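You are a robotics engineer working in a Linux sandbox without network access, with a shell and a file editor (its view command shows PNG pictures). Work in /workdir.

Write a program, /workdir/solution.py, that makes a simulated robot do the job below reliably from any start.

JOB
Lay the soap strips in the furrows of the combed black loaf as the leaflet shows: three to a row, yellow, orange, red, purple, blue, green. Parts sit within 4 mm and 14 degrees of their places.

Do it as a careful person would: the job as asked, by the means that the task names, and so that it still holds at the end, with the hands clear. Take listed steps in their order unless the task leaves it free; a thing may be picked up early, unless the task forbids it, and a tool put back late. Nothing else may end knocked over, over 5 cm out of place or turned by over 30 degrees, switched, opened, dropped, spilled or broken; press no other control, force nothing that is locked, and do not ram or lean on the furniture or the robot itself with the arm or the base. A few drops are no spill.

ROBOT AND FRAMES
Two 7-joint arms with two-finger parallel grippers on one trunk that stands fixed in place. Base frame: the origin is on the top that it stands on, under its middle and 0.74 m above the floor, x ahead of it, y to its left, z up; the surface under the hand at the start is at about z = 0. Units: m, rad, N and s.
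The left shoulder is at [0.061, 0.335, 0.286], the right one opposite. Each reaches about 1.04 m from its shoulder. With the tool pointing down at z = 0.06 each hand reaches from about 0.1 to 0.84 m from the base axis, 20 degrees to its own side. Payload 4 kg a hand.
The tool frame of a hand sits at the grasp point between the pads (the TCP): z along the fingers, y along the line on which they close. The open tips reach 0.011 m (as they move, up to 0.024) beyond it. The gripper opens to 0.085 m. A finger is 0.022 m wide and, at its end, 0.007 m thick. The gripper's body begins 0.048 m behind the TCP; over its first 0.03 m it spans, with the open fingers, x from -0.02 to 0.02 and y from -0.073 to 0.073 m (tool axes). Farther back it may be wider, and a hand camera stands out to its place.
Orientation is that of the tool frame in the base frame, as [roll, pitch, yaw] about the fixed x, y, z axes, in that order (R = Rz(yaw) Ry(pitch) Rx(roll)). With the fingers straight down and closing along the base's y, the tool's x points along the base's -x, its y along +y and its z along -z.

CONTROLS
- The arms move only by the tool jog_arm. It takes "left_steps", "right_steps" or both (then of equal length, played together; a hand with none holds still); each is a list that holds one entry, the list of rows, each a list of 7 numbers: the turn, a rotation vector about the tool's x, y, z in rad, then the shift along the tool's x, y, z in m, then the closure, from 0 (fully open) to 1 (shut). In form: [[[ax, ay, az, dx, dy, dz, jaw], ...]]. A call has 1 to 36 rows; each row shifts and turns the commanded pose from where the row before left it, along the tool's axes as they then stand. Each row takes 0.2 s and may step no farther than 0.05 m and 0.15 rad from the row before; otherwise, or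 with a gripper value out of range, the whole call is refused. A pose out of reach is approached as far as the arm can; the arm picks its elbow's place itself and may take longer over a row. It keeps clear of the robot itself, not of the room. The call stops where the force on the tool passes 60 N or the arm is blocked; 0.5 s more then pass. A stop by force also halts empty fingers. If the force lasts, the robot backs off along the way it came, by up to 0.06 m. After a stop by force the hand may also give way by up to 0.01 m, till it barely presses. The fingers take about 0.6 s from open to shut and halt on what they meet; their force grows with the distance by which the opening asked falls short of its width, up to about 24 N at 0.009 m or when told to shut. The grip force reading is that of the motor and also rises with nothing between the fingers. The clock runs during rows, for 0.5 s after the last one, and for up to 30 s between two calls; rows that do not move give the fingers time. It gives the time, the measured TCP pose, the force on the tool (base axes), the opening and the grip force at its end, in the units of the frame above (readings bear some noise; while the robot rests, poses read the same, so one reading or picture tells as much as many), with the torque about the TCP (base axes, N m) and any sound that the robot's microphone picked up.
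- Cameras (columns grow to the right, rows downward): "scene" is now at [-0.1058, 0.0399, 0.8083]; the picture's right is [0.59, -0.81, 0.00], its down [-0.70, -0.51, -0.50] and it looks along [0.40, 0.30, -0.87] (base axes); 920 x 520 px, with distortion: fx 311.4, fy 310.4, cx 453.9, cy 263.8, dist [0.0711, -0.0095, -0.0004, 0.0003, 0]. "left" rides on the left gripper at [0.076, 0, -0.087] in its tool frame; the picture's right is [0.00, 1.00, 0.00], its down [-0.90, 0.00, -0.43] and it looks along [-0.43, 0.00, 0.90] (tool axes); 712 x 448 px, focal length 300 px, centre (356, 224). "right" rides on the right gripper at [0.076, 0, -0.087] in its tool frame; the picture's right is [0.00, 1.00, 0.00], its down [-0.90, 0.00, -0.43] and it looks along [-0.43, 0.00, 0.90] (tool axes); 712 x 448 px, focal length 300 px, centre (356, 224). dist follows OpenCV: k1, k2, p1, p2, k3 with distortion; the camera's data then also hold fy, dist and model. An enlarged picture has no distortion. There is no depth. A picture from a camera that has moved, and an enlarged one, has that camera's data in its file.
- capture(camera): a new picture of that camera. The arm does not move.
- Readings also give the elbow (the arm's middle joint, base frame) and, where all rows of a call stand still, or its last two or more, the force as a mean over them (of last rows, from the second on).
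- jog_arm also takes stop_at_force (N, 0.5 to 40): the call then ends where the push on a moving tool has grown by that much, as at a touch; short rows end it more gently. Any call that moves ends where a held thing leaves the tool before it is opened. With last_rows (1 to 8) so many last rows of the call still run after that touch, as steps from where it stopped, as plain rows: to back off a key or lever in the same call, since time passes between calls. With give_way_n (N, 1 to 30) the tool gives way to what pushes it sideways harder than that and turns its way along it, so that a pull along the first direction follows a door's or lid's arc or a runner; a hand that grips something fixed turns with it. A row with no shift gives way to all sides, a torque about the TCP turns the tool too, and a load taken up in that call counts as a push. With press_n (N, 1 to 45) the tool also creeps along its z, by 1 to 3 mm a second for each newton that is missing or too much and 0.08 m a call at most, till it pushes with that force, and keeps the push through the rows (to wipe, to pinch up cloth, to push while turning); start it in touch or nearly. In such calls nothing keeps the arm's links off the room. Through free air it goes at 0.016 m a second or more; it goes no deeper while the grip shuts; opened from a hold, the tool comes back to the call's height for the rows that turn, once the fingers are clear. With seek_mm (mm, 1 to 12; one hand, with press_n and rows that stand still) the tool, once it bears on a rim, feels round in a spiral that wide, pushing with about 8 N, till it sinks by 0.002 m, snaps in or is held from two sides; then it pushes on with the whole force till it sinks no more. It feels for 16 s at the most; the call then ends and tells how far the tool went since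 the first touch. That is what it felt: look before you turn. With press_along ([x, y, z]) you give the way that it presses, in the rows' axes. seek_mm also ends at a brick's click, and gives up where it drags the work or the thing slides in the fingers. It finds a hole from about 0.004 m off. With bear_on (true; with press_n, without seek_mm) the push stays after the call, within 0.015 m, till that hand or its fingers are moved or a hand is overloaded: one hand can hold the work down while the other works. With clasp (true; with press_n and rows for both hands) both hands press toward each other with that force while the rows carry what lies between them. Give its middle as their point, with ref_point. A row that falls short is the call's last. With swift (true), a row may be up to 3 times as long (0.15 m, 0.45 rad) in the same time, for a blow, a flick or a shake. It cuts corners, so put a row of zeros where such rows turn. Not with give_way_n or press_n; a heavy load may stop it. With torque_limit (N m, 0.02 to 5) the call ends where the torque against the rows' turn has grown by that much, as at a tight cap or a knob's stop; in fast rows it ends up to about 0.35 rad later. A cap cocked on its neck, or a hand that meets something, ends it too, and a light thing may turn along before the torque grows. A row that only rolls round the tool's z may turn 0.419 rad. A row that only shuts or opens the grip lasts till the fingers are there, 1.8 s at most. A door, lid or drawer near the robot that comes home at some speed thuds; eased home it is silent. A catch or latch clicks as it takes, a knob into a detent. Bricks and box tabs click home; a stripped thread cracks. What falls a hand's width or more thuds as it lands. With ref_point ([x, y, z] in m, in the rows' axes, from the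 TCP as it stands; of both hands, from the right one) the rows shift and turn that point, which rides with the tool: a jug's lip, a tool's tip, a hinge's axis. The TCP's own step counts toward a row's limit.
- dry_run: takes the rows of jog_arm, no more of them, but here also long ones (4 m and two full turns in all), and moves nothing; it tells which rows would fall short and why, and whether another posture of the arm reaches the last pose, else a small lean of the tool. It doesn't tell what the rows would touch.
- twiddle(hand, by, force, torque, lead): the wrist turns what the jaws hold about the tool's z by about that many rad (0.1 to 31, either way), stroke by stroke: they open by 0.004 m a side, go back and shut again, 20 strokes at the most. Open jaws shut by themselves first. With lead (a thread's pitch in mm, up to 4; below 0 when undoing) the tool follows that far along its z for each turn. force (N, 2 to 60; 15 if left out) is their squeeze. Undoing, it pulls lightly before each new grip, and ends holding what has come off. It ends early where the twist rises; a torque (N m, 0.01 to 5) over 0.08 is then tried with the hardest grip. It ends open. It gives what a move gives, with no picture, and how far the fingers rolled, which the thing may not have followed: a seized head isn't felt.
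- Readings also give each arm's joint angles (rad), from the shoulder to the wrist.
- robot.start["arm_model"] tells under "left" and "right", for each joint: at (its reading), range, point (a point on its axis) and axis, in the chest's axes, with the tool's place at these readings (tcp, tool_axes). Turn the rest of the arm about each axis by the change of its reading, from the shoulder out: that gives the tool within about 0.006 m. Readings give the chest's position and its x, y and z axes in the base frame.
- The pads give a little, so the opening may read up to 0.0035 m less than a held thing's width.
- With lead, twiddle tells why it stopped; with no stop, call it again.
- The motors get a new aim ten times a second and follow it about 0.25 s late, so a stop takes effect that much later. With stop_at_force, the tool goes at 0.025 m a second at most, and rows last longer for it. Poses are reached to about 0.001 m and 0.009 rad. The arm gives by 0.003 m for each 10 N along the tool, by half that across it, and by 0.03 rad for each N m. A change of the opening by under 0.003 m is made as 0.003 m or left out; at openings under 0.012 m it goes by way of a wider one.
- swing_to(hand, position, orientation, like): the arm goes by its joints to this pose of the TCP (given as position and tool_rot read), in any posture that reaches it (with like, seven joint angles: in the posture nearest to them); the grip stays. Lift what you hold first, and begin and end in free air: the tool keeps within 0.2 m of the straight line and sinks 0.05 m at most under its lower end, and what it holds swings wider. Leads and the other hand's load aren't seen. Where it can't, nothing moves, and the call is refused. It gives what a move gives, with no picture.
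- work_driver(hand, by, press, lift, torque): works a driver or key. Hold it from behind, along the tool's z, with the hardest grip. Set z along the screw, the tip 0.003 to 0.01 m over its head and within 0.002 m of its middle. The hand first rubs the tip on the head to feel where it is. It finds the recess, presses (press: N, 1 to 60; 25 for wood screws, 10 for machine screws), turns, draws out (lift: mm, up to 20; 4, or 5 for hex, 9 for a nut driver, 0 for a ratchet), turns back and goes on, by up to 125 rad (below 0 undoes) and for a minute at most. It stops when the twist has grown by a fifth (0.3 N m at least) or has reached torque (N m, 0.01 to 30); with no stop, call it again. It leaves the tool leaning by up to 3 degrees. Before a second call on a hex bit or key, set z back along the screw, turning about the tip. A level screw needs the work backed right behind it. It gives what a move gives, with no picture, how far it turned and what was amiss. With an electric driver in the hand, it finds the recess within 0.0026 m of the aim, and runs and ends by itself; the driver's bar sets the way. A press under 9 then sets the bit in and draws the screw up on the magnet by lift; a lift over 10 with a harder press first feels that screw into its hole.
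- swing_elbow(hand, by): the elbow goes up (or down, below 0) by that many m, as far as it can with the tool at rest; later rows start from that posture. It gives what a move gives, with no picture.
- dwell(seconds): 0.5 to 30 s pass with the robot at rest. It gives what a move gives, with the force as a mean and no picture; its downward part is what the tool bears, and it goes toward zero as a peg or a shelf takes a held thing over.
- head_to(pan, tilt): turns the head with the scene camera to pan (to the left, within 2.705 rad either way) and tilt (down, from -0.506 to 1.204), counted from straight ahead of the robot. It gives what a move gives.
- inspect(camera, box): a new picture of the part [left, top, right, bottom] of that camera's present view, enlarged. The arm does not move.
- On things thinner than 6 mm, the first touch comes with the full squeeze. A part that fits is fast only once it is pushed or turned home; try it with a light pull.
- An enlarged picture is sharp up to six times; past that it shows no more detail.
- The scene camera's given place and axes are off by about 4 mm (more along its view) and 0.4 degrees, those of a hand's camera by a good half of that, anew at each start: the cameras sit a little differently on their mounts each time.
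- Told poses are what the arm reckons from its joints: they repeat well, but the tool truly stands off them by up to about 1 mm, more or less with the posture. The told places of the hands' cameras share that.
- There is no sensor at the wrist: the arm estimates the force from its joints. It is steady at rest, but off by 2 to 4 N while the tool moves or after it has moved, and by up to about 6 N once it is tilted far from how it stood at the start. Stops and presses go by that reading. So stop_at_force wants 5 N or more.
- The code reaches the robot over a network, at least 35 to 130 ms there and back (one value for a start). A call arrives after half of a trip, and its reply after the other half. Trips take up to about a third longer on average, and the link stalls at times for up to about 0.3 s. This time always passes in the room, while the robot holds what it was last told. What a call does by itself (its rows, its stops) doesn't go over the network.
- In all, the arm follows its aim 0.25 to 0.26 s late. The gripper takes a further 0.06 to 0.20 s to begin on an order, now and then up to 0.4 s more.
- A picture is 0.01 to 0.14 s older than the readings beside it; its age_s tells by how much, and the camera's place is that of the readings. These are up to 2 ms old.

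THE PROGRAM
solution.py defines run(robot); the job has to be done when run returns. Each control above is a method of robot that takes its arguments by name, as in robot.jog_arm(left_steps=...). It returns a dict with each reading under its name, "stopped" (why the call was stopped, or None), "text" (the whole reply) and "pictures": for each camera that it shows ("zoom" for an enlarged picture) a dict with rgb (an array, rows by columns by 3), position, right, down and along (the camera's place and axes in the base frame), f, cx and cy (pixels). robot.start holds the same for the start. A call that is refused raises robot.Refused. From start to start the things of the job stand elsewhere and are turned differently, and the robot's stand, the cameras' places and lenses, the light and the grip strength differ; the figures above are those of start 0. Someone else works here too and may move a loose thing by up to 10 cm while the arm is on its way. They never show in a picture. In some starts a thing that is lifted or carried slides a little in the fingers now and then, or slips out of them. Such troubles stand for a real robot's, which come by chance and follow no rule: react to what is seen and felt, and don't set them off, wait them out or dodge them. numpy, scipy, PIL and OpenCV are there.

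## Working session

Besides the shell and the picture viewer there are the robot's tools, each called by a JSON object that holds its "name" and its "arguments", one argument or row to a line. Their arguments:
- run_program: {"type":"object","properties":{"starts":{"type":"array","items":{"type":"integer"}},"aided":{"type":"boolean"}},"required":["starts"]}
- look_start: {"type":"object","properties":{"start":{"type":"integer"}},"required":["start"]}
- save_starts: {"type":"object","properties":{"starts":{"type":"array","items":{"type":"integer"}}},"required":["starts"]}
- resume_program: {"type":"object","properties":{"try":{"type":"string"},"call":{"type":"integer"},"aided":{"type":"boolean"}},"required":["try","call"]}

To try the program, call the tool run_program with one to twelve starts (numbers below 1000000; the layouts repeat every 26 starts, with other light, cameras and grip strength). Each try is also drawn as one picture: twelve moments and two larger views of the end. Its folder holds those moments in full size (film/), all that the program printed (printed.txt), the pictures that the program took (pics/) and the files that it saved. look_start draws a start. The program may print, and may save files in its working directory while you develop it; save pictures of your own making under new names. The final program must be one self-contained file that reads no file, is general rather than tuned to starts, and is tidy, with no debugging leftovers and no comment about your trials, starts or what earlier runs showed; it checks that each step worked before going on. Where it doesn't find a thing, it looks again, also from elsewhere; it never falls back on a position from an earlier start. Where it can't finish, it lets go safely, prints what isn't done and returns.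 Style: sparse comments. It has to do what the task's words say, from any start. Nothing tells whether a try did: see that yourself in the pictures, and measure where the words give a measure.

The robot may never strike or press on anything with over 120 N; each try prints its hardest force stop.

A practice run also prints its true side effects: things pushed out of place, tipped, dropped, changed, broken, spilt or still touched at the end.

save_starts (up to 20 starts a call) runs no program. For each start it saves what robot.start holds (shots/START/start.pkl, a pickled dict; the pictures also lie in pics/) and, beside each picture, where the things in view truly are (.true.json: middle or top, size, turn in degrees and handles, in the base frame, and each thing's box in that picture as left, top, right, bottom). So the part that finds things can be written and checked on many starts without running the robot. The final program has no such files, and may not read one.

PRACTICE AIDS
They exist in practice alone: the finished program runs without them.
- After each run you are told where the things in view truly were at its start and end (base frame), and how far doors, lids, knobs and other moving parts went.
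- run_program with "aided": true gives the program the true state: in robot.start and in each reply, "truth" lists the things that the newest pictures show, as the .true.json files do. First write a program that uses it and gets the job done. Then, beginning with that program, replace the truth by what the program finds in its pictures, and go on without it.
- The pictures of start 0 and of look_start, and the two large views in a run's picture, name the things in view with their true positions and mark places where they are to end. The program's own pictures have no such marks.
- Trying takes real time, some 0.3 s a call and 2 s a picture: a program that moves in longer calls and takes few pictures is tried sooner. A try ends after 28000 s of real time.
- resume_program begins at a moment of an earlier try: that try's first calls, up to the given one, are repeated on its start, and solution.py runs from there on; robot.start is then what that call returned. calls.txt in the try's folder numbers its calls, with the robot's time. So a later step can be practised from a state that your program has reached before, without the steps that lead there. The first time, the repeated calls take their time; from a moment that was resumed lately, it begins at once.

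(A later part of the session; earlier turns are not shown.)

```bash
cd /workdir && sed -n 660,929p src/d_job.py; cat src/dev.py
```

```text
            strip.failures += 1
            self.look_at(strip, self.placers[0])
            raise Trouble(f'a {strip.colour} strip lies out of reach')
        if strip.scale > 0.0011 or not strip.whole and not strip.failures:
            return self.look_at(strip, which['arms'][0])
        option = self.pick(min(helpers, key=helpers.get), lay=False, **which)
        if not option:
            return
        arm = option.arm
        for legs, q in itertools.islice(self.rakes(strip, arm, arm.held), 4):
            if self.travel(arm, legs[0][0], q, legs):
                arm.follow(legs, 0.005, stop_at_force=10)
                strip.checked = strip.whole = False
                break
        strip.failures += 1
        self.set_down(arm)
        self.look_at(strip, arm)

    # -- the strips on the loaf

    def hover_over(self, pose):
        """Bring a hand over a strip on the loaf, ready to look at it, press on it or grip it."""
        hovers = tool_at(frame(*pose[:2, 3], pose[2, 3] + 0.1, heading(pose) + np.array([0, np.pi]))) @ frame(-0.028)
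        for arm in sorted(self.placers, key=lambda arm: (not arm.calibrated, self.switch_cost(arm))):
            q, ok = arm.solve(hovers)
            for i in np.argsort(arm.effort(q)):
                arm.opening = NARROW
                if ok[i] and self.travel(arm, hovers[i], q[i], [line(hovers[i], hovers[i] @ frame(0.028, 0, 0.09))]):
                    return arm
        raise Trouble('a strip on the loaf is out of reach')

    def shove(self, arm, pose, move):
        arm.grip(0.0)
        self.stroke(arm, tool_at(frame(*pose[:2, 3], pose[2, 3] + HEIGHT - 0.003, heading(arm.pose @ DOWN))), move, 0.085)
        arm.opening = NARROW
        arm.move(arm.pose @ frame(-0.028))

    def seat_well(self, arm, slot, seat, fallen=False):
        """With a hand over it: see that a strip lies upright in its seat, and draw it along the furrow if need be."""
        seat, colour = seat if seat[:3, 0] @ arm.pose[:3, 0] > 0 else seat @ FLIP, colour_of(slot)
        self.laid.discard(slot)
        for nudges in range(3):
            view = arm.view()
            self.check_mould(arm, view)
            if not covers(view, colour, seat):
                return False
            ends = strip_ends(view, colour, seat)
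            off = ends.mean() if abs(ends[0] - ends[1]) < 0.003 else min(ends[np.isfinite(ends)], key=abs, default=0)
            lying = seat @ frame(off)
            lies = posture(arm.close_up(view, apply(lying, SHAPE)), colour, lying)
            if lies.rolled or fallen and not lies.upright or abs(lies.aside) > 0.0028:
                return False
            if abs(off) < 0.0028 or nudges == 2:
                self.laid.add(slot)
                return True
            self.shove(arm, lying, -off * seat[:3, 0])

    def overlook(self):
        """Two pictures of the whole loaf, taken well apart."""
        points = apply(self.mould, rectangle((0.06, 0.15), 0.114))
        outlooks = [self.outlook(arm, points, 0.05, (0.32, 0.38)) for arm in self.placers if arm.calibrated] or \
                   [self.outlook(self.placers[0], points, 0.05, (0.32, 0.38))]
        views = []
        for _ in range(2):
            spread = [np.all([abs(((o.poses @ CAMERA)[:, :3, 3] - v.eye) @ self.mould[:3, 0]) > 0.09 for v in views], 0)
                      for o in outlooks]
            views.append(self.look_from_best(outlooks, [
                o.shown.all(1) * far / (o.arm.effort(o.q) + 15 * o.span + 3 * self.switch_cost(o.arm))
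                for o, far in zip(outlooks, spread)]))
            if views[-1] is None:
                raise Trouble('the loaf cannot be looked over')
        mould = fit_rim(views, self.mould)[0]
        if np.abs(rectangle(RIM_INNER, 0) - apply(inv(mould) @ self.mould, rectangle(RIM_INNER, 0))).max() > 0.002:
            self.mould = mould
        return views

    def astray(self, views, colour):
        own = [slot for slot in SLOTS if colour_of(slot) == colour]
        pose = find_astray(views, colour, self.mould, [self.seat(slot) for slot in own if slot in self.laid])
        free = [self.seat(slot) for slot in own if slot not in self.laid]
        return next((seat for seat in free if all(covers(v, colour, seat) for v in views)), None) if pose is None else pose

    def tidy_loaf(self):
        """Check the strips that were laid, and deal with any that lies astray on the loaf."""
        for attempt in itertools.count():
            views = self.overlook()
            self.laid = {slot for slot in self.laid if any(covers(v, colour_of(slot), self.seat(slot)) for v in views)}
            self.askew &= self.laid
            strays = ((colour, self.astray(views, colour)) for colour in COLOURS if self.missing(colour) > 0)
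            colour, pose = next((stray for stray in strays if stray[1] is not None), (None, None))
            if colour is None or attempt > 4 or self.mends > 24:
                break
            self.mends += 1
            self.attempt(self.mend, views, colour, pose, attempt)
        if colour and (slot := self.own_seat(colour, pose)):
            self.laid.add(slot)
            self.askew.add(slot)
        self.unsure = False

    def own_seat(self, colour, pose):
        """The nearest free seat of a strip that lies in the furrow of its colour."""
        row, (u, v, z) = list(COLOURS).index(colour), (inv(self.mould) @ pose)[:3, 3]
        if abs(u - FURROWS[row]) < 0.005 and z < FLOOR_Z + 0.006 and apart(pose, self.seat((row, 0)))[1] < 0.06:
            return min((s for s in SLOTS if s[0] == row and s not in self.laid), key=lambda s: abs(SEATS[s[1]] - v), default=None)

    def mend(self, views, colour, pose, attempt):
        """Seat a stray strip if it lies in its own furrow and can be made to lie well; else take it off."""
        arm = self.hover_over(pose)
        closer = self.astray(views + [arm.view()], colour)
        pose = pose if closer is None else closer
        u, v, z = (inv(self.mould) @ pose)[:3, 3]
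        if min(abs(u - f) for f in FURROWS) < 0.005 and z < FLOOR_Z + 0.003 and apart(pose, self.seat((0, 0)))[1] < 0.06:
            pose = self.mould @ frame(u, v, FLOOR_Z, np.pi / 2)
        slot = self.own_seat(colour, pose)
        if slot and abs(SEATS[slot[1]] - v) > 0.01 and attempt < 2:
            return self.shove(arm, pose, (SEATS[slot[1]] - v) * self.mould[:3, 1])
        if slot and self.seat_well(arm, slot, self.seat(slot), fallen=True):
            return
        if not self.retrieve(arm, colour, pose):
            across = self.mould[:3, 0] * (-1) ** attempt   # a stroke over its top rights a strip that only leans
            self.shove(arm, raised(shifted(pose, -0.007 * across), 0.0015), 0.009 * across)

    def retrieve(self, arm, colour, pose):
        """Take a strip off the loaf to the bench; whether the fingers had room for that."""
        pose = pose if pose[:3, 0] @ (arm.pose @ DOWN)[:3, 0] > 0 else pose @ FLIP
        offsets = np.array((0, -0.015, 0.015, -0.03, 0.03))
        fingers = [apply(pose, [[(x - 0.01, y, 0.009), (x + 0.01, y, 0.009)] for x in offsets]) for y in (0.013, -0.013)]
        crowded = np.any([clearance(f, 0, [strip_solid(self.seat(slot)) for slot in self.laid]) < 0.003 for f in fingers], 0)
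        left, right = (1 * (clearance(f, 0, rim_solids(self.mould)) < 0.003) for f in fingers)
        i = np.argmin(3 * crowded + left + right + abs(offsets))
        middle = frame(*apply(pose, [(offsets[i], 0, HEIGHT / 2)])[0], heading(pose), roll=deg(14) * (left[i] - right[i]))
        goal = tool_at(middle @ frame(z=GRIP_Z - HEIGHT / 2))
        hover, near = goal @ frame(z=-0.085), goal @ frame(z=-0.014)
        (q,), (ok,) = arm.solve(hover[None], arm.q)
        if crowded[i] or not (ok and self.travel(arm, hover, q, [line(hover, goal)])):
            return False
        arm.move(near, stop_at_force=10)
        arm.settle(near)
        with suppress(Trouble):
            arm.move(goal, 0.002, stop_at_force=7)
        try:
            self.close_on(arm, Strip(colour, True), inv(arm.pose) @ middle @ frame(-offsets[i], 0, -HEIGHT / 2))
        except Trouble:
            arm.grip(NARROW)
        arm.move(hover, 0.015)
        if arm.held is not None:
            self.set_down(arm)
        return True

    # -- the whole job

    def recover(self):
        """After trouble: draw the hands back, put down what they hold, and find what has fallen."""
        reply = self.robot.dwell(seconds=0.5)
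        busy = [arm for arm in self.arms if not arm.parked or arm.held is not None]
        for arm in busy:
            arm.read(reply)
            if arm.held is not None and (arm.width < 0.006 or arm.pose[2, 3] < 0.06):
                self.tumbled.add(arm.load.colour)
                self.falls.append((arm.load.colour, arm.pose))
                arm.held = None
        for arm in sorted(busy, key=lambda arm: arm.held is not None):
            if arm.held is None and 0.005 < arm.width < NARROW:
                arm.grip(NARROW + 0.003)
            if arm.pose[2, 3] < 0.17 or len(busy) > 1:
                arm.move(shifted(arm.pose, -0.08 * arm.pose[:3, 2]), 0.015)
        if self.cells is None:
            return
        for arm in busy:
            if arm.held is not None:
                self.set_down(arm)
        if busy and not busy[0].parked:
            self.observe(busy[0])

    def find_fallen(self):
        for colour, where in self.falls:
            if self.missing(colour) > 0:
                self.doubt(where, 0.25)
            self.unsure |= clearance(where[None, None, :3, 3] * (1, 1, 0), 0, mould_solids(self.mould), 0.1)[0] < 0.06
        fallen, self.falls = [colour for colour, _ in self.falls], []
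        for _ in range(3):
            if self.unsure:
                self.attempt(self.tidy_loaf)
        self.survey(lambda: all(self.missing(colour) <= 0 for colour in fallen))

    def attempt(self, step, *args):
        """Do a step; if it fails, get back to a safe state. Returns whether it ran through."""
        try:
            step(*args)
            return True
        except Exception as trouble:
            print(trouble)
        for _ in range(4):
            try:
                self.recover()
                break
            except Exception as trouble:
                print(trouble)
        return False

    def search(self, colour):
        def enough():
            return any(s.colour == colour for s in self.strips)
        if not self.survey(enough):
            self.tidy_loaf()
        if not enough() and self.missing(colour) > 0:
            self.seen[:], self.outlooks = False, {}
        return self.survey(enough) if self.missing(colour) > 0 else enough()

    def advance(self, slot):
        """One step toward filling a slot."""
        self.find_fallen()
        for strip in [s for s in self.strips if s.failures > 6]:
            self.forget(strip)
        if slot in self.laid:
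            return
        if not self.search(colour_of(slot)):
            self.setbacks += 1
            return
        strip = min((s for s in self.strips if s.colour == colour_of(slot)),
                    key=lambda s: next((o.cost for o in self.options(s)), 20 + 2 * s.failures))
        best = next(self.options(strip), None)
        if best and best.direct and not best.arm.calibrated:
            self.calibrate(best.arm)
        option = self.pick(strip)
        if option and strip.tumbled and option.posture:
            self.turn_over(option)
        elif option and not (option.direct and option.arm.calibrated and self.lay(option, slot)):
            self.regrips += option.level and not strip.tumbled
            self.set_down(option.arm)

    def fill(self, slot):
        self.setbacks = self.regrips = 0
        for _ in range(30):
            if slot in self.laid or self.setbacks > 1 or self.steps > 250:
                break
            self.steps += 1
            self.attempt(self.advance, slot)

    def free_stuck(self):
        for _ in range(12):
            stuck = [s for s in self.strips if s.failures < 4 and not any(self.options(s))]
            if not stuck:
                break
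            self.attempt(self.drag, min(stuck, key=lambda s: s.failures))

    def work(self):
        if not any(self.attempt(self.find_mould) for _ in range(3)):
            return
        self.attempt(self.survey, lambda: all(self.missing(colour) <= 0 for colour in COLOURS))
        for _ in range(2):
            self.free_stuck()
            for slot in SLOTS:
                self.fill(slot)
            self.attempt(self.tidy_loaf)
            if len(self.laid) == len(SLOTS):
                break


def run(robot):
    job = Job(robot)
    job.work()
    for arm in job.arms:
        if arm.held is not None:
            job.attempt(job.set_down, arm)
        if not arm.parked:
            job.attempt(job.park, arm)
    for slot in sorted(set(SLOTS) - job.laid | job.askew):
        fault = 'lies askew in' if slot in job.askew else 'is not in'
        print(f'not done: {colour_of(slot)} strip {slot[1] + 1} {fault} its furrow')
import time as _time, traceback as _tb
np.set_printoptions(precision=4, suppress=True, linewidth=200)
CAP = 1300
class Proxy:
    def __init__(s, r):
        s.r, s.start, s.Refused, s.n, s.clock, s.truth = r, r.start, r.Refused, 0, 0, r.start.get('truth')
        s.counts = {}
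    def __getattr__(s, name):
        def call(**k):
            s.n += 1; s.counts[name] = s.counts.get(name, 0) + 1
            if s.clock > CAP or s.n > 2 * CAP: raise KeyboardInterrupt
            rep = getattr(s.r, name)(**k)
            s.clock = rep.get('clock', s.clock)
            if rep.get('truth'): s.truth = rep['truth']
            if name == 'dry_run' and 'fall short' in rep['text']: log('   dry:', rep['text'][:230].replace('\n', ' '))
            if name != 'dry_run' and 'out of reach' in rep['text']: log('   REACH', [l[:260] for l in rep['text'].split('\n') if 'out of reach' in l], [a.q for a in JOB.arms])
            if rep.get('stopped'): log('   STOP', rep['stopped'])
            for l in rep['text'].split('\n'):
                if 'sound' in l.lower() or 'heard' in l.lower(): log('   SOUND', l[:200])
            return rep
        return call
PX = None
import pickle as _pk, builtins as _b
LOG = open('log.txt', 'w'); VIEWS = []; JOB = None
def log(*a): _b.print(f'[{PX.n:4d} {PX.clock:6.1f}]', *a, file=LOG, flush=True)
def print(*a):
    log('PRINT', *a)
    if str(a[0]).startswith(('not done', 'Traceback')): _b.print(*a)
_init = Job.__init__
def init(self, robot):
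    global JOB
    JOB = self; _init(self, robot)
Job.__init__ = init
_view = Arm.view
def view(self, box=None):
    v = _view(self, box)
    VIEWS.append(dict(n=PX.n, side=self.side, pose=self.pose, mount=self.mount, width=self.width, cast=self.cast, mould=JOB.mould, bench=JOB.bench,
                      laid=set(JOB.laid), held=self.held, truth=things(), box=box, strips=[(s.colour, s.pose) for s in JOB.strips]))
    return v
Arm.view = view
_ends = strip_ends
def strip_ends(view, colour, pose):
    r = _ends(view, colour, pose); log('    ends', np.round(np.array(r) * 1000, 1)); return r
def near(colour, pose, d=.03):
    T = [t for t in things() if t['name'].startswith(colour) and np.linalg.norm(t['centre'][:2] - pose[:2, 3]) < d]
    if not T: return ''
    t = min(T, key=lambda t: np.linalg.norm(t['centre'][:2] - pose[:2, 3]))
    return f"true {np.round((t['centre'][:2] - pose[:2,3])*1000,1)} z {t['centre'][2]} yaw {t['yaw']} tilt {t.get('tilt')}"
_posture = posture
def posture(view, colour, pose):
    r = _posture(view, colour, pose); log('  POSTURE', 'ROLLED' if r.rolled else '', r.upright, r.on_side, np.round(np.array(r.raw) * (1000, 1, 100), 1), round(r.aside * 1000, 1), near(colour, pose)); VIEWS[-1].update(kind='posture', colour=colour, strip=pose); return r
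_astray = find_astray
def find_astray(views, colour, mould, seats):
    r = _astray(views, colour, mould, seats)
    log('  ASTRAY', colour, None if r is None else ((inv(mould) @ r)[:3, 3], np.degrees(heading(r)).round(), near(colour, r))); return r
def desc(x):
    if isinstance(x, Strip): return x.colour if x.pose is None else f'{x.colour}({x.pose[0,3]:.3f},{x.pose[1,3]:.3f},{np.degrees(heading(x.pose)):.0f})'
    if isinstance(x, Arm): return x.side
    if isinstance(x, SimpleNamespace):
        if hasattr(x, 'grip'): return f'<{x.arm.side} direct={getattr(x,"direct",None)} gap={getattr(x,"gap",0)*1000:.0f} w={getattr(x,"width",0):.4f} at={x.grip[0,3]:.3f} p={np.degrees(np.arcsin(x.grip[0,2])):.0f} r={np.degrees(np.arcsin(x.grip[1,2])):.0f}>'
        return '<..>'
    if isinstance(x, float): return f'{x:.4f}'
    if isinstance(x, (tuple, bool, str, int, type(None))): return str(x)
    return type(x).__name__
def traced(cls, name, after=None):
    f = getattr(cls, name)
    def g(self, *a, **k):
        log(name, *map(desc, a))
        try: r = f(self, *a, **k)
        except Trouble as t:
            log(' ', name, 'TROUBLE', t); raise
        if after: after(self, r, *a)
        return r
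    setattr(cls, name, g)
def things():
    t = PX.truth or []
    return [x for x in (t['things'] if isinstance(t, dict) else t) if 'strip' in x['name']]
def _cal(job, r, arm): log('  mould', job.mould[:2, 3], np.degrees(heading(job.mould)).round(2), 'mount', arm.mount, 'cast', arm.cast, 'views', len(r))
def _sur(job, r, *a): log('  known', len(job.strips), 'seen', job.seen.mean().round(2), r, *map(desc, job.strips))
def _pick(job, r, *a): log('  ->', desc(r), '' if r is None else f'held {r.arm.held[:2,3]} q {r.arm.q}')
for n in ('drag', 'set_down', 'recover', 'look_at', 'park', 'refind_mould', 'swing', 'turn_over', 'tidy_loaf', 'shove', 'retrieve', 'forget', 'rake', 'mend'): traced(Job, n)
traced(Job, 'calibrate', _cal); traced(Job, 'pick', _pick)
traced(Job, 'lay', lambda job, r, *a: None if r else log('  -> REFUSED'))
_survey = Job.survey
def survey(self, enough):
    if enough(): return True
    log('survey'); r = _survey(self, enough); _sur(self, r); return r
Job.survey = survey
_sw = Job.seat_well
def seat_well(self, arm, slot, seat, **k):
    r = _sw(self, arm, slot, seat, **k); log('  judge', slot, r, near(colour_of(slot), seat, .04)); return r
Job.seat_well = seat_well
_attempt = Job.attempt
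def attempt(self, step, *args):
    def guarded(*a):
        try: return step(*a)
        except Trouble: raise
        except Exception: log('BUG', _tb.format_exc()[-700:]); raise
    return _attempt(self, guarded, *args)
Job.attempt = attempt
_run = run
def run(robot):
    global PX
    PX = Proxy(robot)
    try: _run(PX)
    except KeyboardInterrupt: print('not done: CAP')
    except Exception: log(_tb.format_exc()); print('Traceback', _tb.format_exc()[-300:])
    log('END', PX.counts, 'cpu', round(_time.process_time()))
    _pk.dump(VIEWS, open('views.pkl', 'wb'))
```

```bash
cd /workdir && cat rep.py lg.sh rp.py pic.py ed.py build.py; python rep.py 030 2>&1 | cut -c1-260 | head -80
```

```text
import sys,glob,re
import numpy as np
for d in sorted(glob.glob(f'/workdir/runs/{sys.argv[1]}_start*'),key=lambda d:int(d.split('start')[-1])):
    try: L=open(d+'/log.txt').read().split('\n')
    except Exception as e: print(d,'no log'); continue
    J=[l for l in L if 'judge' in l]
    E=[[float(x) for x in re.search(r'true \[([^\]]*)\]',l).group(1).split()] for l in J if 'true [' in l]
    E=np.array(E) if E else np.zeros((1,2))
    cnt=lambda k:sum(k in l for l in L)
    print('==',d.split('/')[-1],L[-2][:14],'judged',len(J),'false',sum(' False' in l for l in J),'max',np.abs(E).max(0),'mean',E.mean(0).round(1),'tilt',[l.split('tilt')[1] for l in J if 'tilt' in l and float(l.split('tilt')[1])>6],{k:cnt('] '+k) for k in('pick','set_down','drag','look_at','shove','turn_over','retrieve','tidy_loaf','calibrate','refind','swing','forget','rake') if cnt('] '+k)})
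    seen={}
    for l in L:
        k=l[14:50]; seen[k]=seen.get(k,0)+1
        if seen[k]>2: continue
        if any(k in l for k in('PRINT','BUG','REFUSED','STOP','SOUND','REACH','Error')) or 'judge' in l and ' False' in l: print('   ',l[:170])
#!/bin/bash
# lg.sh run_start from to [width] [keep-ends]
X="TROUBLE\|PRINT\|park\|recover\|ends"; [ -n "$5" ] && X="TROUBLE\|PRINT\|park\|recover"
cut -c1-${4:-140} /workdir/runs/$1/log.txt | awk -v a=$2 -v b=$3 '{n=substr($0,2,4)+0} n>=a&&n<=b' | grep -v "$X"
# replay of saved views: V=views('020_start2'); v=mk(rec)
import pickle,glob,os,build,geo,pic,sys
exec(build.s)
np.set_printoptions(precision=4, suppress=True, linewidth=200)
def views(run):
    d=glob.glob(f'/workdir/runs/{run}')[0]; V=pickle.load(open(d+'/views.pkl','rb')); F=pic.files(run)
    for r in V: r['file']=F.get(r['n']); r['run']=run
    return [r for r in V if r['file']]
def mk(r):
    v=View(geo.load(r['file'][:-4]),r['pose'],r['mount'],r['width']); v.balance(r['cast']); return v
def at(V,n): return max((r for r in V if r['n']<=n),key=lambda r:r['n'])
def crop(r,x0=286,x1=426,y0=100,y1=400,k=2):
    im=cv2.imread(r['file'])[y0:y1,x0:x1]; im=cv2.resize(im,None,fx=k,fy=k,interpolation=cv2.INTER_CUBIC)
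    cv2.putText(im,f"{r['run'][-2:]}:{r['n']}",(2,14),0,.5,(255,0,255),1); return im
# pic.py run call... -> file names of the pictures taken at or just before these calls
import sys,glob,os
def files(run):
    d=sorted(glob.glob(f"/workdir/runs/{run}*"))[0]
    calls=[int(l.split()[0]) for l in open(d+'/calls.txt') if l.split()[-1] in('capture','inspect','head_to')]
    F=sorted((f for f in glob.glob(d+'/pics/*.png') if not os.path.basename(f).startswith('000')),key=lambda f:int(os.path.basename(f).split('_')[0]))
    return dict(zip(calls,F))
def at(run,c):
    F=files(run); return F[max(k for k in F if k<=c)]
if __name__=='__main__': print(*[at(sys.argv[1],int(c)) for c in sys.argv[2:]])
def sub(p,a,b,n=1):
    p='/workdir/src/'+p+'.py'; s=open(p).read(); assert s.count(a)>=1,(p,a); open(p,'w').write(s.replace(a,b) if n==0 else s.replace(a,b,n))
def between(p,a,b,new):
    p='/workdir/src/'+p+'.py'; s=open(p).read(); i=s.index(a); j=s.index(b,i) if b else len(s); open(p,'w').write(s[:i]+new+s[j:])
import sys
s=''.join(open(f'/workdir/src/{n}.py').read() for n in('a_base','b_vision','c_arm','d_job'))
if __name__=='__main__':
    for extra in sys.argv[1:]: s+='\n\n'+open(f'/workdir/src/{extra}.py').read()
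    open('/workdir/solution.py','w').write(s)
== 030_start17 [ 821 1301.4]  judged 17 false 0 max [2.6 1.4] mean [-0.2  0. ] tilt [] {'pick': 75, 'set_down': 2, 'drag': 60, 'look_at': 59, 'tidy_loaf': 1, 'calibrate': 3, 'refind': 5, 'forget': 9, 'rake': 58}
    [ 283  380.6] PRINT a purple strip lies out of reach
    [ 289  391.9] PRINT a purple strip lies out of reach
    [ 343  493.1] PRINT the mould was not where it had been
    [ 524  809.0]   -> REFUSED
    [ 664  998.6] PRINT the mould was not where it had been
    [ 821 1301.4] PRINT not done: CAP
== 030_start18 [ 945 1300.2]  judged 16 false 0 max [1.  1.1] mean [ 0.3 -0.1] tilt [] {'pick': 29, 'set_down': 12, 'tidy_loaf': 10, 'calibrate': 1, 'forget': 1}
    [ 392  527.0]    STOP stopped in row 3 (left hand): the held thing left the tool; the commanded pose is now the measured one
    [ 392  527.0] PRINT left arm stopped in row 3 (left hand): the held thing left the tool; the commanded pose is now the measured one
    [ 467  639.7]    STOP stopped in row 13 (right hand): the held thing left the tool; the commanded pose is now the measured one
    [ 467  639.7]    SOUND heard: thud
    [ 467  639.7] PRINT right arm stopped in row 13 (right hand): the held thing left the tool; the commanded pose is now the measured one
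    [ 945 1300.2] PRINT not done: CAP
== 030_start19 [ 811 1301.7]  judged 17 false 0 max [37.   5.9] mean [-1.4  0.2] tilt [] {'pick': 59, 'set_down': 8, 'drag': 34, 'look_at': 2, 'tidy_loaf': 2, 'calibrate': 2, 'forget': 32}
    [  37   54.8]    STOP stopped in row 4 (left hand): the held thing left the tool; the commanded pose is now the measured one
    [  37   54.8] PRINT left arm stopped in row 4 (left hand): the held thing left the tool; the commanded pose is now the measured one
    [ 322  377.1]    STOP stopped in row 5 (right hand): the held thing left the tool; the commanded pose is now the measured one
    [ 322  377.1] PRINT right arm stopped in row 5 (right hand): the held thing left the tool; the commanded pose is now the measured one
    [ 490  581.0]    STOP stopped in row 11 (left hand): the held thing left the tool; the commanded pose is now the measured one
    [ 490  581.0]    SOUND heard: thud
    [ 490  581.0] PRINT left arm stopped in row 11 (left hand): the held thing left the tool; the commanded pose is now the measured one
    [ 811 1301.7] PRINT not done: CAP
== 030_start20 [ 618  827.1]  judged 20 false 2 max [1.3 2. ] mean [0.1 0.1] tilt [] {'pick': 29, 'set_down': 7, 'shove': 1, 'turn_over': 1, 'retrieve': 1, 'tidy_loaf': 2, 'calibrate': 2, 'forget': 1}
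    [  96  140.8]    STOP stopped in row 7 (right hand): the held thing left the tool; the commanded pose is now the measured one
    [  96  140.8] PRINT right arm stopped in row 7 (right hand): the held thing left the tool; the commanded pose is now the measured one
    [ 206  305.9]   judge (1, 0) False true [-0.6  0.3] z 0.099 yaw -89.0 tilt 0
    [ 217  316.7]   judge (1, 0) False true [-0.9 -0.7] z 0.099 yaw -89.0 tilt 0
    [ 323  467.9]    STOP stopped in row 3 (left hand): the held thing left the tool; the commanded pose is now the measured one
    [ 323  467.9] PRINT left arm stopped in row 3 (left hand): the held thing left the tool; the commanded pose is now the measured one
    [ 357  505.7]    STOP stopped in row 4 (left hand): the held thing left the tool; the commanded pose is now the measured one
    [ 357  505.7] PRINT left arm stopped in row 4 (left hand): the held thing left the tool; the commanded pose is now the measured one
    [ 459  628.5]    STOP stopped in row 5 (right hand): the held thing left the tool; the commanded pose is now the measured one
    [ 459  628.5] PRINT right arm stopped in row 5 (right hand): the held thing left the tool; the commanded pose is now the measured one
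== 030_start21 [ 703  980.5]  judged 18 false 0 max [1.  1.3] mean [-0.2  0.1] tilt [] {'pick': 37, 'set_down': 19, 'drag': 2, 'look_at': 1, 'tidy_loaf': 1, 'calibrate': 1, 'forget': 1}
== 030_start22 [ 711 1049.0]  judged 18 false 0 max [1.3 1.5] mean [-0.1 -0.4] tilt [] {'pick': 36, 'set_down': 14, 'drag': 7, 'look_at': 3, 'turn_over': 1, 'tidy_loaf': 1, 'calibrate': 1, 'forget': 1}
== 030_start23 [ 728 1033.2]  judged 23 false 6 max [3.1 1.5] mean [-1.1  0.3] tilt [' 54', ' 54', ' 53', ' 53', ' 54', ' 54'] {'pick': 33, 'set_down': 15, 'drag': 4, 'look_at': 2, 'shove': 5, 'retrieve': 5, 'tidy_loaf': 2, 'calibrate': 1, 'forget': 1}
    [ 462  710.8]   judge (3, 2) False true [-2.7  0.2] z 0.099 yaw 90.0 tilt 54
    [ 473  721.2]   judge (3, 2) False true [-3.1  0.5] z 0.099 yaw 90.0 tilt 54
    [ 490  742.5]   judge (3, 2) False true [-3.1  0.5] z 0.099 yaw 90.0 tilt 53
    [ 524  784.6]   judge (3, 2) False true [-3.1  1.5] z 0.099 yaw 90.0 tilt 54
    [ 541  805.9]   judge (3, 2) False true [-2.1  1.5] z 0.099 yaw 90.0 tilt 54
    [ 728 1033.2] PRINT not done: purple strip 3 lies askew in its furrow
== 030_start24 [ 802 1068.0]  judged 18 false 0 max [1.6 0.9] mean [0.7 0.1] tilt [] {'pick': 42, 'set_down': 23, 'drag': 7, 'look_at': 1, 'tidy_loaf': 1, 'calibrate': 1, 'forget': 5}
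== 030_start25 [ 770 1303.7]  judged 17 false 0 max [1.5 1.8] mean [ 0.7 -0.2] tilt [] {'pick': 60, 'set_down': 8, 'drag': 36, 'look_at': 36, 'tidy_loaf': 1, 'calibrate': 2, 'forget': 5, 'rake': 34}
    [  51   75.5] PRINT the fingers found no yellow strip between them
    [  92  137.6] PRINT a yellow strip lies out of reach
    [  98  153.7] PRINT a yellow strip lies out of reach
    [ 770 1303.7] PRINT not done: CAP
== 030_start34 [ 557  756.6]  judged 18 false 0 max [1.7 2.1] mean [0. 1.] tilt [] {'pick': 32, 'set_down': 7, 'drag': 7, 'look_at': 3, 'tidy_loaf': 1, 'calibrate': 2, 'forget': 2, 'rake': 5}
    [ 423  582.1] PRINT the fingers found no blue strip between them
    [ 513  702.6]    STOP stopped in row 5 (left hand): the held thing left the tool; the commanded pose is now the measured one
    [ 513  702.6] PRINT left arm stopped in row 5 (left hand): the held thing left the tool; the commanded pose is now the measured one
== 030_start37 [ 608  877.0]  judged 18 false 0 max [2.  1.9] mean [ 1.2 -0.3] tilt [] {'pick': 30, 'set_down': 11, 'drag': 3, 'look_at': 1, 'turn_over': 1, 'tidy_loaf': 1, 'calibrate': 2, 'forget': 1}
== 030_start39 [ 895 1148.8]  judged 23 false 6 max [1.3 2.7] mean [ 0.1 -0.8] tilt [] {'pick': 46, 'set_down': 23, 'look_at': 2, 'shove': 5, 'retrieve': 5, 'tidy_loaf': 2, 'calibrate': 1, 'forget': 2}
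    [  67  101.7] PRINT the fingers found no yellow strip between them
    [ 179  251.6]    STOP stopped in row 5 (left hand): the held thing left the tool; the commanded pose is now the measured one
    [ 179  251.6]    SOUND heard: thud
    [ 179  251.6] PRINT left arm stopped in row 5 (left hand): the held thing left the tool; the commanded pose is now the measured one
    [ 201  272.6]   judge (1, 0) False true [ 0.1 -2.4] z 0.099 yaw -90.0 tilt 0
    [ 212  282.0]   judge (1, 0) False true [-0.2 -2.7] z 0.099 yaw -90.0 tilt 0
    [ 229  301.7]   judge (1, 0) False true [-0.2 -2.7] z 0.099 yaw -90.0 tilt 0
    [ 895 1148.8] PRINT not done: orange strip 1 lies askew in its furrow
```

```bash
cd /workdir && ./lg.sh 030_start17 0 300 200 | head -70; ls runs/030_start17 runs/030_start17/film
```

```text
[   0    0.0] calibrate left
[  20   24.6]   mould [0.3904 0.0816] 0.05 mount [ 0.0009 -0.0005  0.0057 -0.0015 -0.0015 -0.0013] cast [1.026  1.0149 0.9592] views 6
[  20   24.6] survey
[  26   38.7]   known 18 seen 0.64 True yellow(0.276,0.368,1) red(0.554,-0.228,95) green(0.247,0.291,148) orange(0.258,0.233,176) blue(0.252,0.161,22) green(0.252,0.097,172) blue(0.425,-0.212,136) pur
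[  26   38.7] drag purple(0.390,0.313,171)
[  26   38.7] look_at purple(0.390,0.313,171) left
[  29   50.6] drag purple(0.390,0.313,171)
[  37   72.6] forget purple(0.350,0.313,171)
[  37   72.6] pick yellow(0.220,0.047,17)
[  45   83.9]   -> <left direct=True gap=17 w=0.0128 at=0.000 p=0 r=0> held [0.0005 0.0001] q [ 0.358  0.524 -0.949  2.147  0.621  0.773  1.154]
[  45   83.9] lay <left direct=True gap=17 w=0.0128 at=0.000 p=0 r=0> (0, 0)
[  54   93.2]   POSTURE  True False [12.6  1.1  5.2] 0.8 true [-0.8 -0.2] z 0.099 yaw 90.0 tilt 0
[  54   93.2]   judge (0, 0) True true [-0.8 -0.2] z 0.099 yaw 90.0 tilt 0
[  54   93.2] calibrate right
[  75  122.4]   mould [0.3886 0.0817] -0.01 mount [ 0.001  -0.0007  0.0006 -0.0015  0.0002 -0.0015] cast [1.0687 1.0019 0.9296] views 6
[  75  122.4] pick yellow(0.158,0.227,68)
[  83  134.5]   -> <right direct=True gap=23 w=0.0128 at=0.000 p=0 r=0> held [-0.0003  0.0004] q [ 1.611  0.785  0.394  1.339 -0.311  1.072  0.03 ]
[  83  134.5] lay <right direct=True gap=23 w=0.0128 at=0.000 p=0 r=0> (0, 1)
[  92  142.6]   POSTURE  True False [12.2  1.1 11.8] -1.4 true [ 1.5 -0.5] z 0.099 yaw 90.0 tilt 0
[  92  142.6]   judge (0, 1) True true [1.5 0.4] z 0.099 yaw 90.0 tilt 0
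[  92  142.6] pick yellow(0.275,0.369,1)
[  99  153.1]   -> <right direct=False gap=23 w=0.0131 at=0.000 p=0 r=5> held [0. 0.] q [ 1.25   1.134 -0.031  0.552  0.005  1.365  1.892]
[  99  153.1] set_down right
[ 106  160.9] pick yellow(0.240,0.352,150)
[ 114  169.0]   -> <right direct=True gap=14 w=0.0128 at=0.000 p=0 r=0> held [-0.0002  0.0003] q [ 1.323  1.19   0.065  0.417 -0.054  1.532  1.318]
[ 114  169.0] lay <right direct=True gap=14 w=0.0128 at=0.000 p=0 r=0> (0, 2)
[ 126  180.6]   POSTURE  True False [12.2  1.1 11.7] -0.8 true [ 1.5 -0.3] z 0.099 yaw 90.0 tilt 0
[ 126  180.6]   judge (0, 2) True true [1.5 0.6] z 0.099 yaw 90.0 tilt 0
[ 126  180.6] pick orange(0.140,0.040,83)
[ 134  189.7]   -> <right direct=True gap=14 w=0.0128 at=0.012 p=0 r=0> held [-0.0137  0.0004] q [ 1.571  0.452  0.281  1.974 -0.18   0.738  0.253]
[ 134  189.7] lay <right direct=True gap=14 w=0.0128 at=0.012 p=0 r=0> (1, 0)
[ 144  198.5]   POSTURE  True False [12.   1.  10.5] -1.0 true [ 0.9 -0.2] z 0.099 yaw 90.0 tilt 0
[ 144  198.5]   judge (1, 0) True true [1.  0.5] z 0.099 yaw 90.0 tilt 0
[ 144  198.5] pick orange(0.257,0.230,177)
[ 153  209.6]   -> <right direct=True gap=16 w=0.0128 at=0.012 p=0 r=0> held [-0.0133  0.0004] q [ 1.206  0.827 -0.084  1.21   0.068  1.105  1.805]
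[ 153  209.6] lay <right direct=True gap=16 w=0.0128 at=0.012 p=0 r=0> (1, 1)
[ 163  220.3]   POSTURE  True False [12.1  1.  11.2] -0.9 true [ 0.8 -0.2] z 0.099 yaw -90.0 tilt 0
[ 163  220.3]   judge (1, 1) True true [0.8 1.4] z 0.099 yaw -90.0 tilt 0
[ 163  220.3] pick orange(0.245,-0.198,89)
[ 175  242.9]   -> <left direct=True gap=14 w=0.0128 at=0.000 p=0 r=0> held [0.0003 0.0001] q [ 0.958  0.826 -0.517  1.333  0.417  1.089  0.054]
[ 175  242.9] lay <left direct=True gap=14 w=0.0128 at=0.000 p=0 r=0> (1, 2)
[ 187  255.1]   POSTURE  True False [12.6  1.3  7.2] -0.4 true [-1.7 -1.2] z 0.099 yaw -90.0 tilt 0
[ 187  255.1]   judge (1, 2) True true [-1.7 -1.2] z 0.099 yaw -90.0 tilt 0
[ 187  255.1] pick red(0.105,-0.110,72)
[ 195  265.0]   -> <left direct=True gap=30 w=0.0128 at=0.000 p=0 r=0> held [0.0006 0.0001] q [ 1.063  0.627 -0.602  1.773  0.44   0.883  0.016]
[ 195  265.0] lay <left direct=True gap=30 w=0.0128 at=0.000 p=0 r=0> (2, 0)
[ 206  274.8]   POSTURE  True False [12.4  1.2  8.8] -0.3 true [-2.1  0.6] z 0.099 yaw 90.0 tilt 0
[ 206  274.8]   judge (2, 0) True true [-2.1  1.1] z 0.099 yaw 90.0 tilt 0
[ 206  274.8] pick red(0.554,-0.228,95)
[ 216  291.8]   -> <right direct=True gap=30 w=0.0128 at=0.000 p=0 r=0> held [0.001  0.0004] q [ 0.822  0.887  1.127  1.613 -0.852  1.201 -0.986]
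[ 216  291.8] lay <right direct=True gap=30 w=0.0128 at=0.000 p=0 r=0> (2, 1)
[ 226  305.1]   POSTURE  True False [12.1  1.   6.9] -0.2 true [ 0.5 -0.8] z 0.099 yaw 90.0 tilt 0
[ 226  305.1]   judge (2, 1) True true [ 0.5 -0.7] z 0.099 yaw 90.0 tilt 0
[ 226  305.1] pick red(0.118,0.116,3)
[ 234  314.9]   -> <right direct=True gap=30 w=0.0128 at=0.000 p=0 r=0> held [-0.0004  0.0004] q [ 1.429  0.553 -0.01   1.765  0.007  0.827  1.74 ]
[ 234  314.9] lay <right direct=True gap=30 w=0.0128 at=0.000 p=0 r=0> (2, 2)
[ 244  325.4]   POSTURE  True False [12.2  1.   7.2] -0.8 true [ 0.6 -0.5] z 0.099 yaw 90.0 tilt 0
[ 244  325.4]   judge (2, 2) True true [0.6 0. ] z 0.099 yaw 90.0 tilt 0
[ 244  325.4] pick purple(0.259,-0.023,9)
[ 252  336.5]   -> <right direct=True gap=22 w=0.0128 at=0.000 p=0 r=0> held [0.0006 0.0004] q [ 0.977  0.408 -0.024  2.04   0.017  0.693  2.272]
[ 252  336.5] lay <right direct=True gap=22 w=0.0128 at=0.000 p=0 r=0> (3, 0)
[ 261  346.0]   POSTURE  True False [11.6  1.1  7.6] 0.0 true [ 1.1 -0.3] z 0.099 yaw -90.0 tilt 0
[ 261  346.0]   judge (3, 0) True true [1.1 0.2] z 0.099 yaw -90.0 tilt 0
[ 261  346.0] pick purple(0.392,0.389,152)
[ 271  361.7]   -> <left direct=True gap=14 w=0.0128 at=0.000 p=0 r=0> held [-0.  0.] q [-0.38   0.374 -0.257  2.124  0.152  0.665  0.504]
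[ 271  361.7] lay <left direct=True gap=14 w=0.0128 at=0.000 p=0 r=0> (3, 1)
[ 280  370.3]   POSTURE  True False [11.6  1.   8.4] -0.1 true [-0.8 -0.1] z 0.099 yaw 90.0 tilt 0
[ 280  370.3]   judge (3, 1) True true [-0.8 -0.7] z 0.099 yaw 90.0 tilt 0
[ 280  370.3] pick purple(0.415,0.262,171)
[ 280  370.3] drag purple(0.415,0.262,171)
runs/030_start17:
calls.txt
film
film.png
log.txt
pics
printed.txt
solution.py
views.pkl

runs/030_start17/film:
00_0s.png
01_39s.png
02_84s.png
03_147s.png
04_207s.png
05_299s.png
06_424s.png
07_595s.png
08_777s.png
09_967s.png
10_1129s.png
11_1301s.png
```

```bash
cd /workdir && ./lg.sh 030_start25 0 110 220 | head -50
```

```text
[   0    0.0] calibrate left
[  20   26.2]   mould [0.3894 0.1308] -0.18 mount [ 0.0032 -0.0017 -0.0007  0.0013 -0.0055  0.0001] cast [1.0511 1.0195 0.9292] views 6
[  20   26.2] survey
[  26   40.3]   known 18 seen 0.65 True yellow(0.247,0.112,174) orange(0.247,0.289,6) red(0.128,0.179,111) red(0.138,0.035,23) blue(0.250,0.209,158) green(0.242,0.156,178) purple(0.253,0.073,179) green(0.158,0.294,79) or
[  26   40.3] pick yellow(0.247,0.112,174)
[  35   54.1]   -> <left direct=True gap=5 w=0.0128 at=0.012 p=0 r=0> held [ 0.0111 -0.0008] q [ 0.649  0.271 -0.288  2.299  0.14   0.588 -0.934]
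[  35   54.1] lay <left direct=True gap=5 w=0.0128 at=0.012 p=0 r=0> (0, 0)
[  44   64.1]   POSTURE  True False [12.1  1.  11. ] -1.2 true [1.  0.2] z 0.099 yaw 90.0 tilt 0
[  44   64.1]   judge (0, 0) True true [1.  0.1] z 0.099 yaw 90.0 tilt 0
[  44   64.1] pick yellow(0.424,0.377,178)
[  54   78.5] forget yellow(0.424,0.378,178)
[  54   78.5] pick yellow(0.247,0.424,153)
[  62   90.0]   -> <left direct=False gap=5 w=0.0132 at=-0.023 p=0 r=10> held [ 0.023 -0.   ] q [-0.237  0.278  0.401  2.32  -0.286  0.737 -1.847]
[  62   90.0] set_down left
[  69  101.5] pick yellow(0.301,-0.108,90)
[  78  112.4]   -> <left direct=True gap=9 w=0.0128 at=0.000 p=0 r=0> held [-0.0005 -0.0003] q [ 1.012  0.642 -0.086  1.592  0.068  0.906 -2.691]
[  78  112.4] lay <left direct=True gap=9 w=0.0128 at=0.000 p=0 r=0> (0, 1)
[  89  123.0]   POSTURE  True False [12.1  1.1 10.1] -0.6 true [ 0.5 -0.5] z 0.099 yaw 90.0 tilt 0
[  89  123.0]   judge (0, 1) True true [0.5 0.5] z 0.099 yaw 90.0 tilt 0
[  89  123.0] pick yellow(0.347,0.319,179)
[  89  123.0] drag yellow(0.347,0.319,179)
[  89  123.0] rake yellow(0.347,0.319,179)
[  89  123.0] look_at yellow(0.347,0.319,179) left
[  95  141.1] pick yellow(0.347,0.319,179)
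[  95  141.1] drag yellow(0.347,0.319,179)
[  95  141.1] rake yellow(0.347,0.319,179)
[  95  141.1] look_at yellow(0.347,0.319,179) left
[ 101  157.2] pick yellow(0.347,0.319,179)
[ 101  157.2] drag yellow(0.347,0.319,179)
[ 101  157.2] rake yellow(0.347,0.319,179)
[ 101  157.2] look_at yellow(0.347,0.319,179) left
[ 106  171.6] pick yellow(0.347,0.319,179)
[ 106  171.6] drag yellow(0.347,0.319,179)
[ 106  171.6] rake yellow(0.347,0.319,179)
[ 106  171.6] look_at yellow(0.347,0.319,179) left
```

```bash
cd /workdir && python pic.py 030_start17 29 37 283 289; python pic.py 030_start25 95 101 106; cat mont.py; cat truth.py | head -30
```

```text
/workdir/runs/030_start17/pics/036_left.png /workdir/runs/030_start17/pics/047_left.png /workdir/runs/030_start17/pics/319_left.png /workdir/runs/030_start17/pics/325_left.png
/workdir/runs/030_start25/pics/115_left.png /workdir/runs/030_start25/pics/122_left.png /workdir/runs/030_start25/pics/128_left.png
import sys,cv2,numpy as np
def mont(files,out,cols,scale=1.0):
    ims=[cv2.imread(f) if isinstance(f,str) else f for f in files]
    h,w=ims[0].shape[:2]; h=int(h*scale);w=int(w*scale)
    ims=[cv2.resize(i,(w,h),interpolation=cv2.INTER_AREA) for i in ims]
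    for i,f in zip(ims,files):
        if isinstance(f,str): cv2.putText(i,f.split('/')[-1][:-4],(4,14),0,0.45,(255,0,255),1)
    while len(ims)%cols: ims.append(np.zeros_like(ims[0]))
    cv2.imwrite(out,np.vstack([np.hstack(ims[i:i+cols]) for i in range(0,len(ims),cols)]))
if __name__=='__main__': mont(sys.argv[4:],sys.argv[1],int(sys.argv[2]),float(sys.argv[3]))
import json,pickle,numpy as np
M=pickle.load(open('/workdir/mould.pkl','rb'))
def mould(s):
    y=M[s%26][1]; return np.array([0.389,min((.081,.131,.181,.281,.381,.481),key=lambda a:abs(a-y))])
def strips(s):
    o={}
    for c in('scene','left','right'):
        for t in json.load(open(f'/workdir/shots/{s}/pics/000_{c}.true.json'))['things']:
            if 'strip' in t['name']: o[tuple(t['centre'])]=(t['name'].split()[0],*t['centre'][:2],t['yaw'])
    return list(o.values())
if __name__=='__main__':
    for s in range(26):
        m=mould(s);S=strips(s)
        print(s,m[1],len(S),[(n,round(x-m[0],3),round(y-m[1],3),a) for n,x,y,a in S if x-m[0]>0.05 and abs(y-m[1])<.25])
```

```bash
cd /workdir && python mont.py t.png 2 1.0 runs/030_start17/pics/036_left.png runs/030_start17/pics/047_left.png runs/030_start17/pics/325_left.png runs/030_start25/pics/122_left.png
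```

```text
(no output)
```

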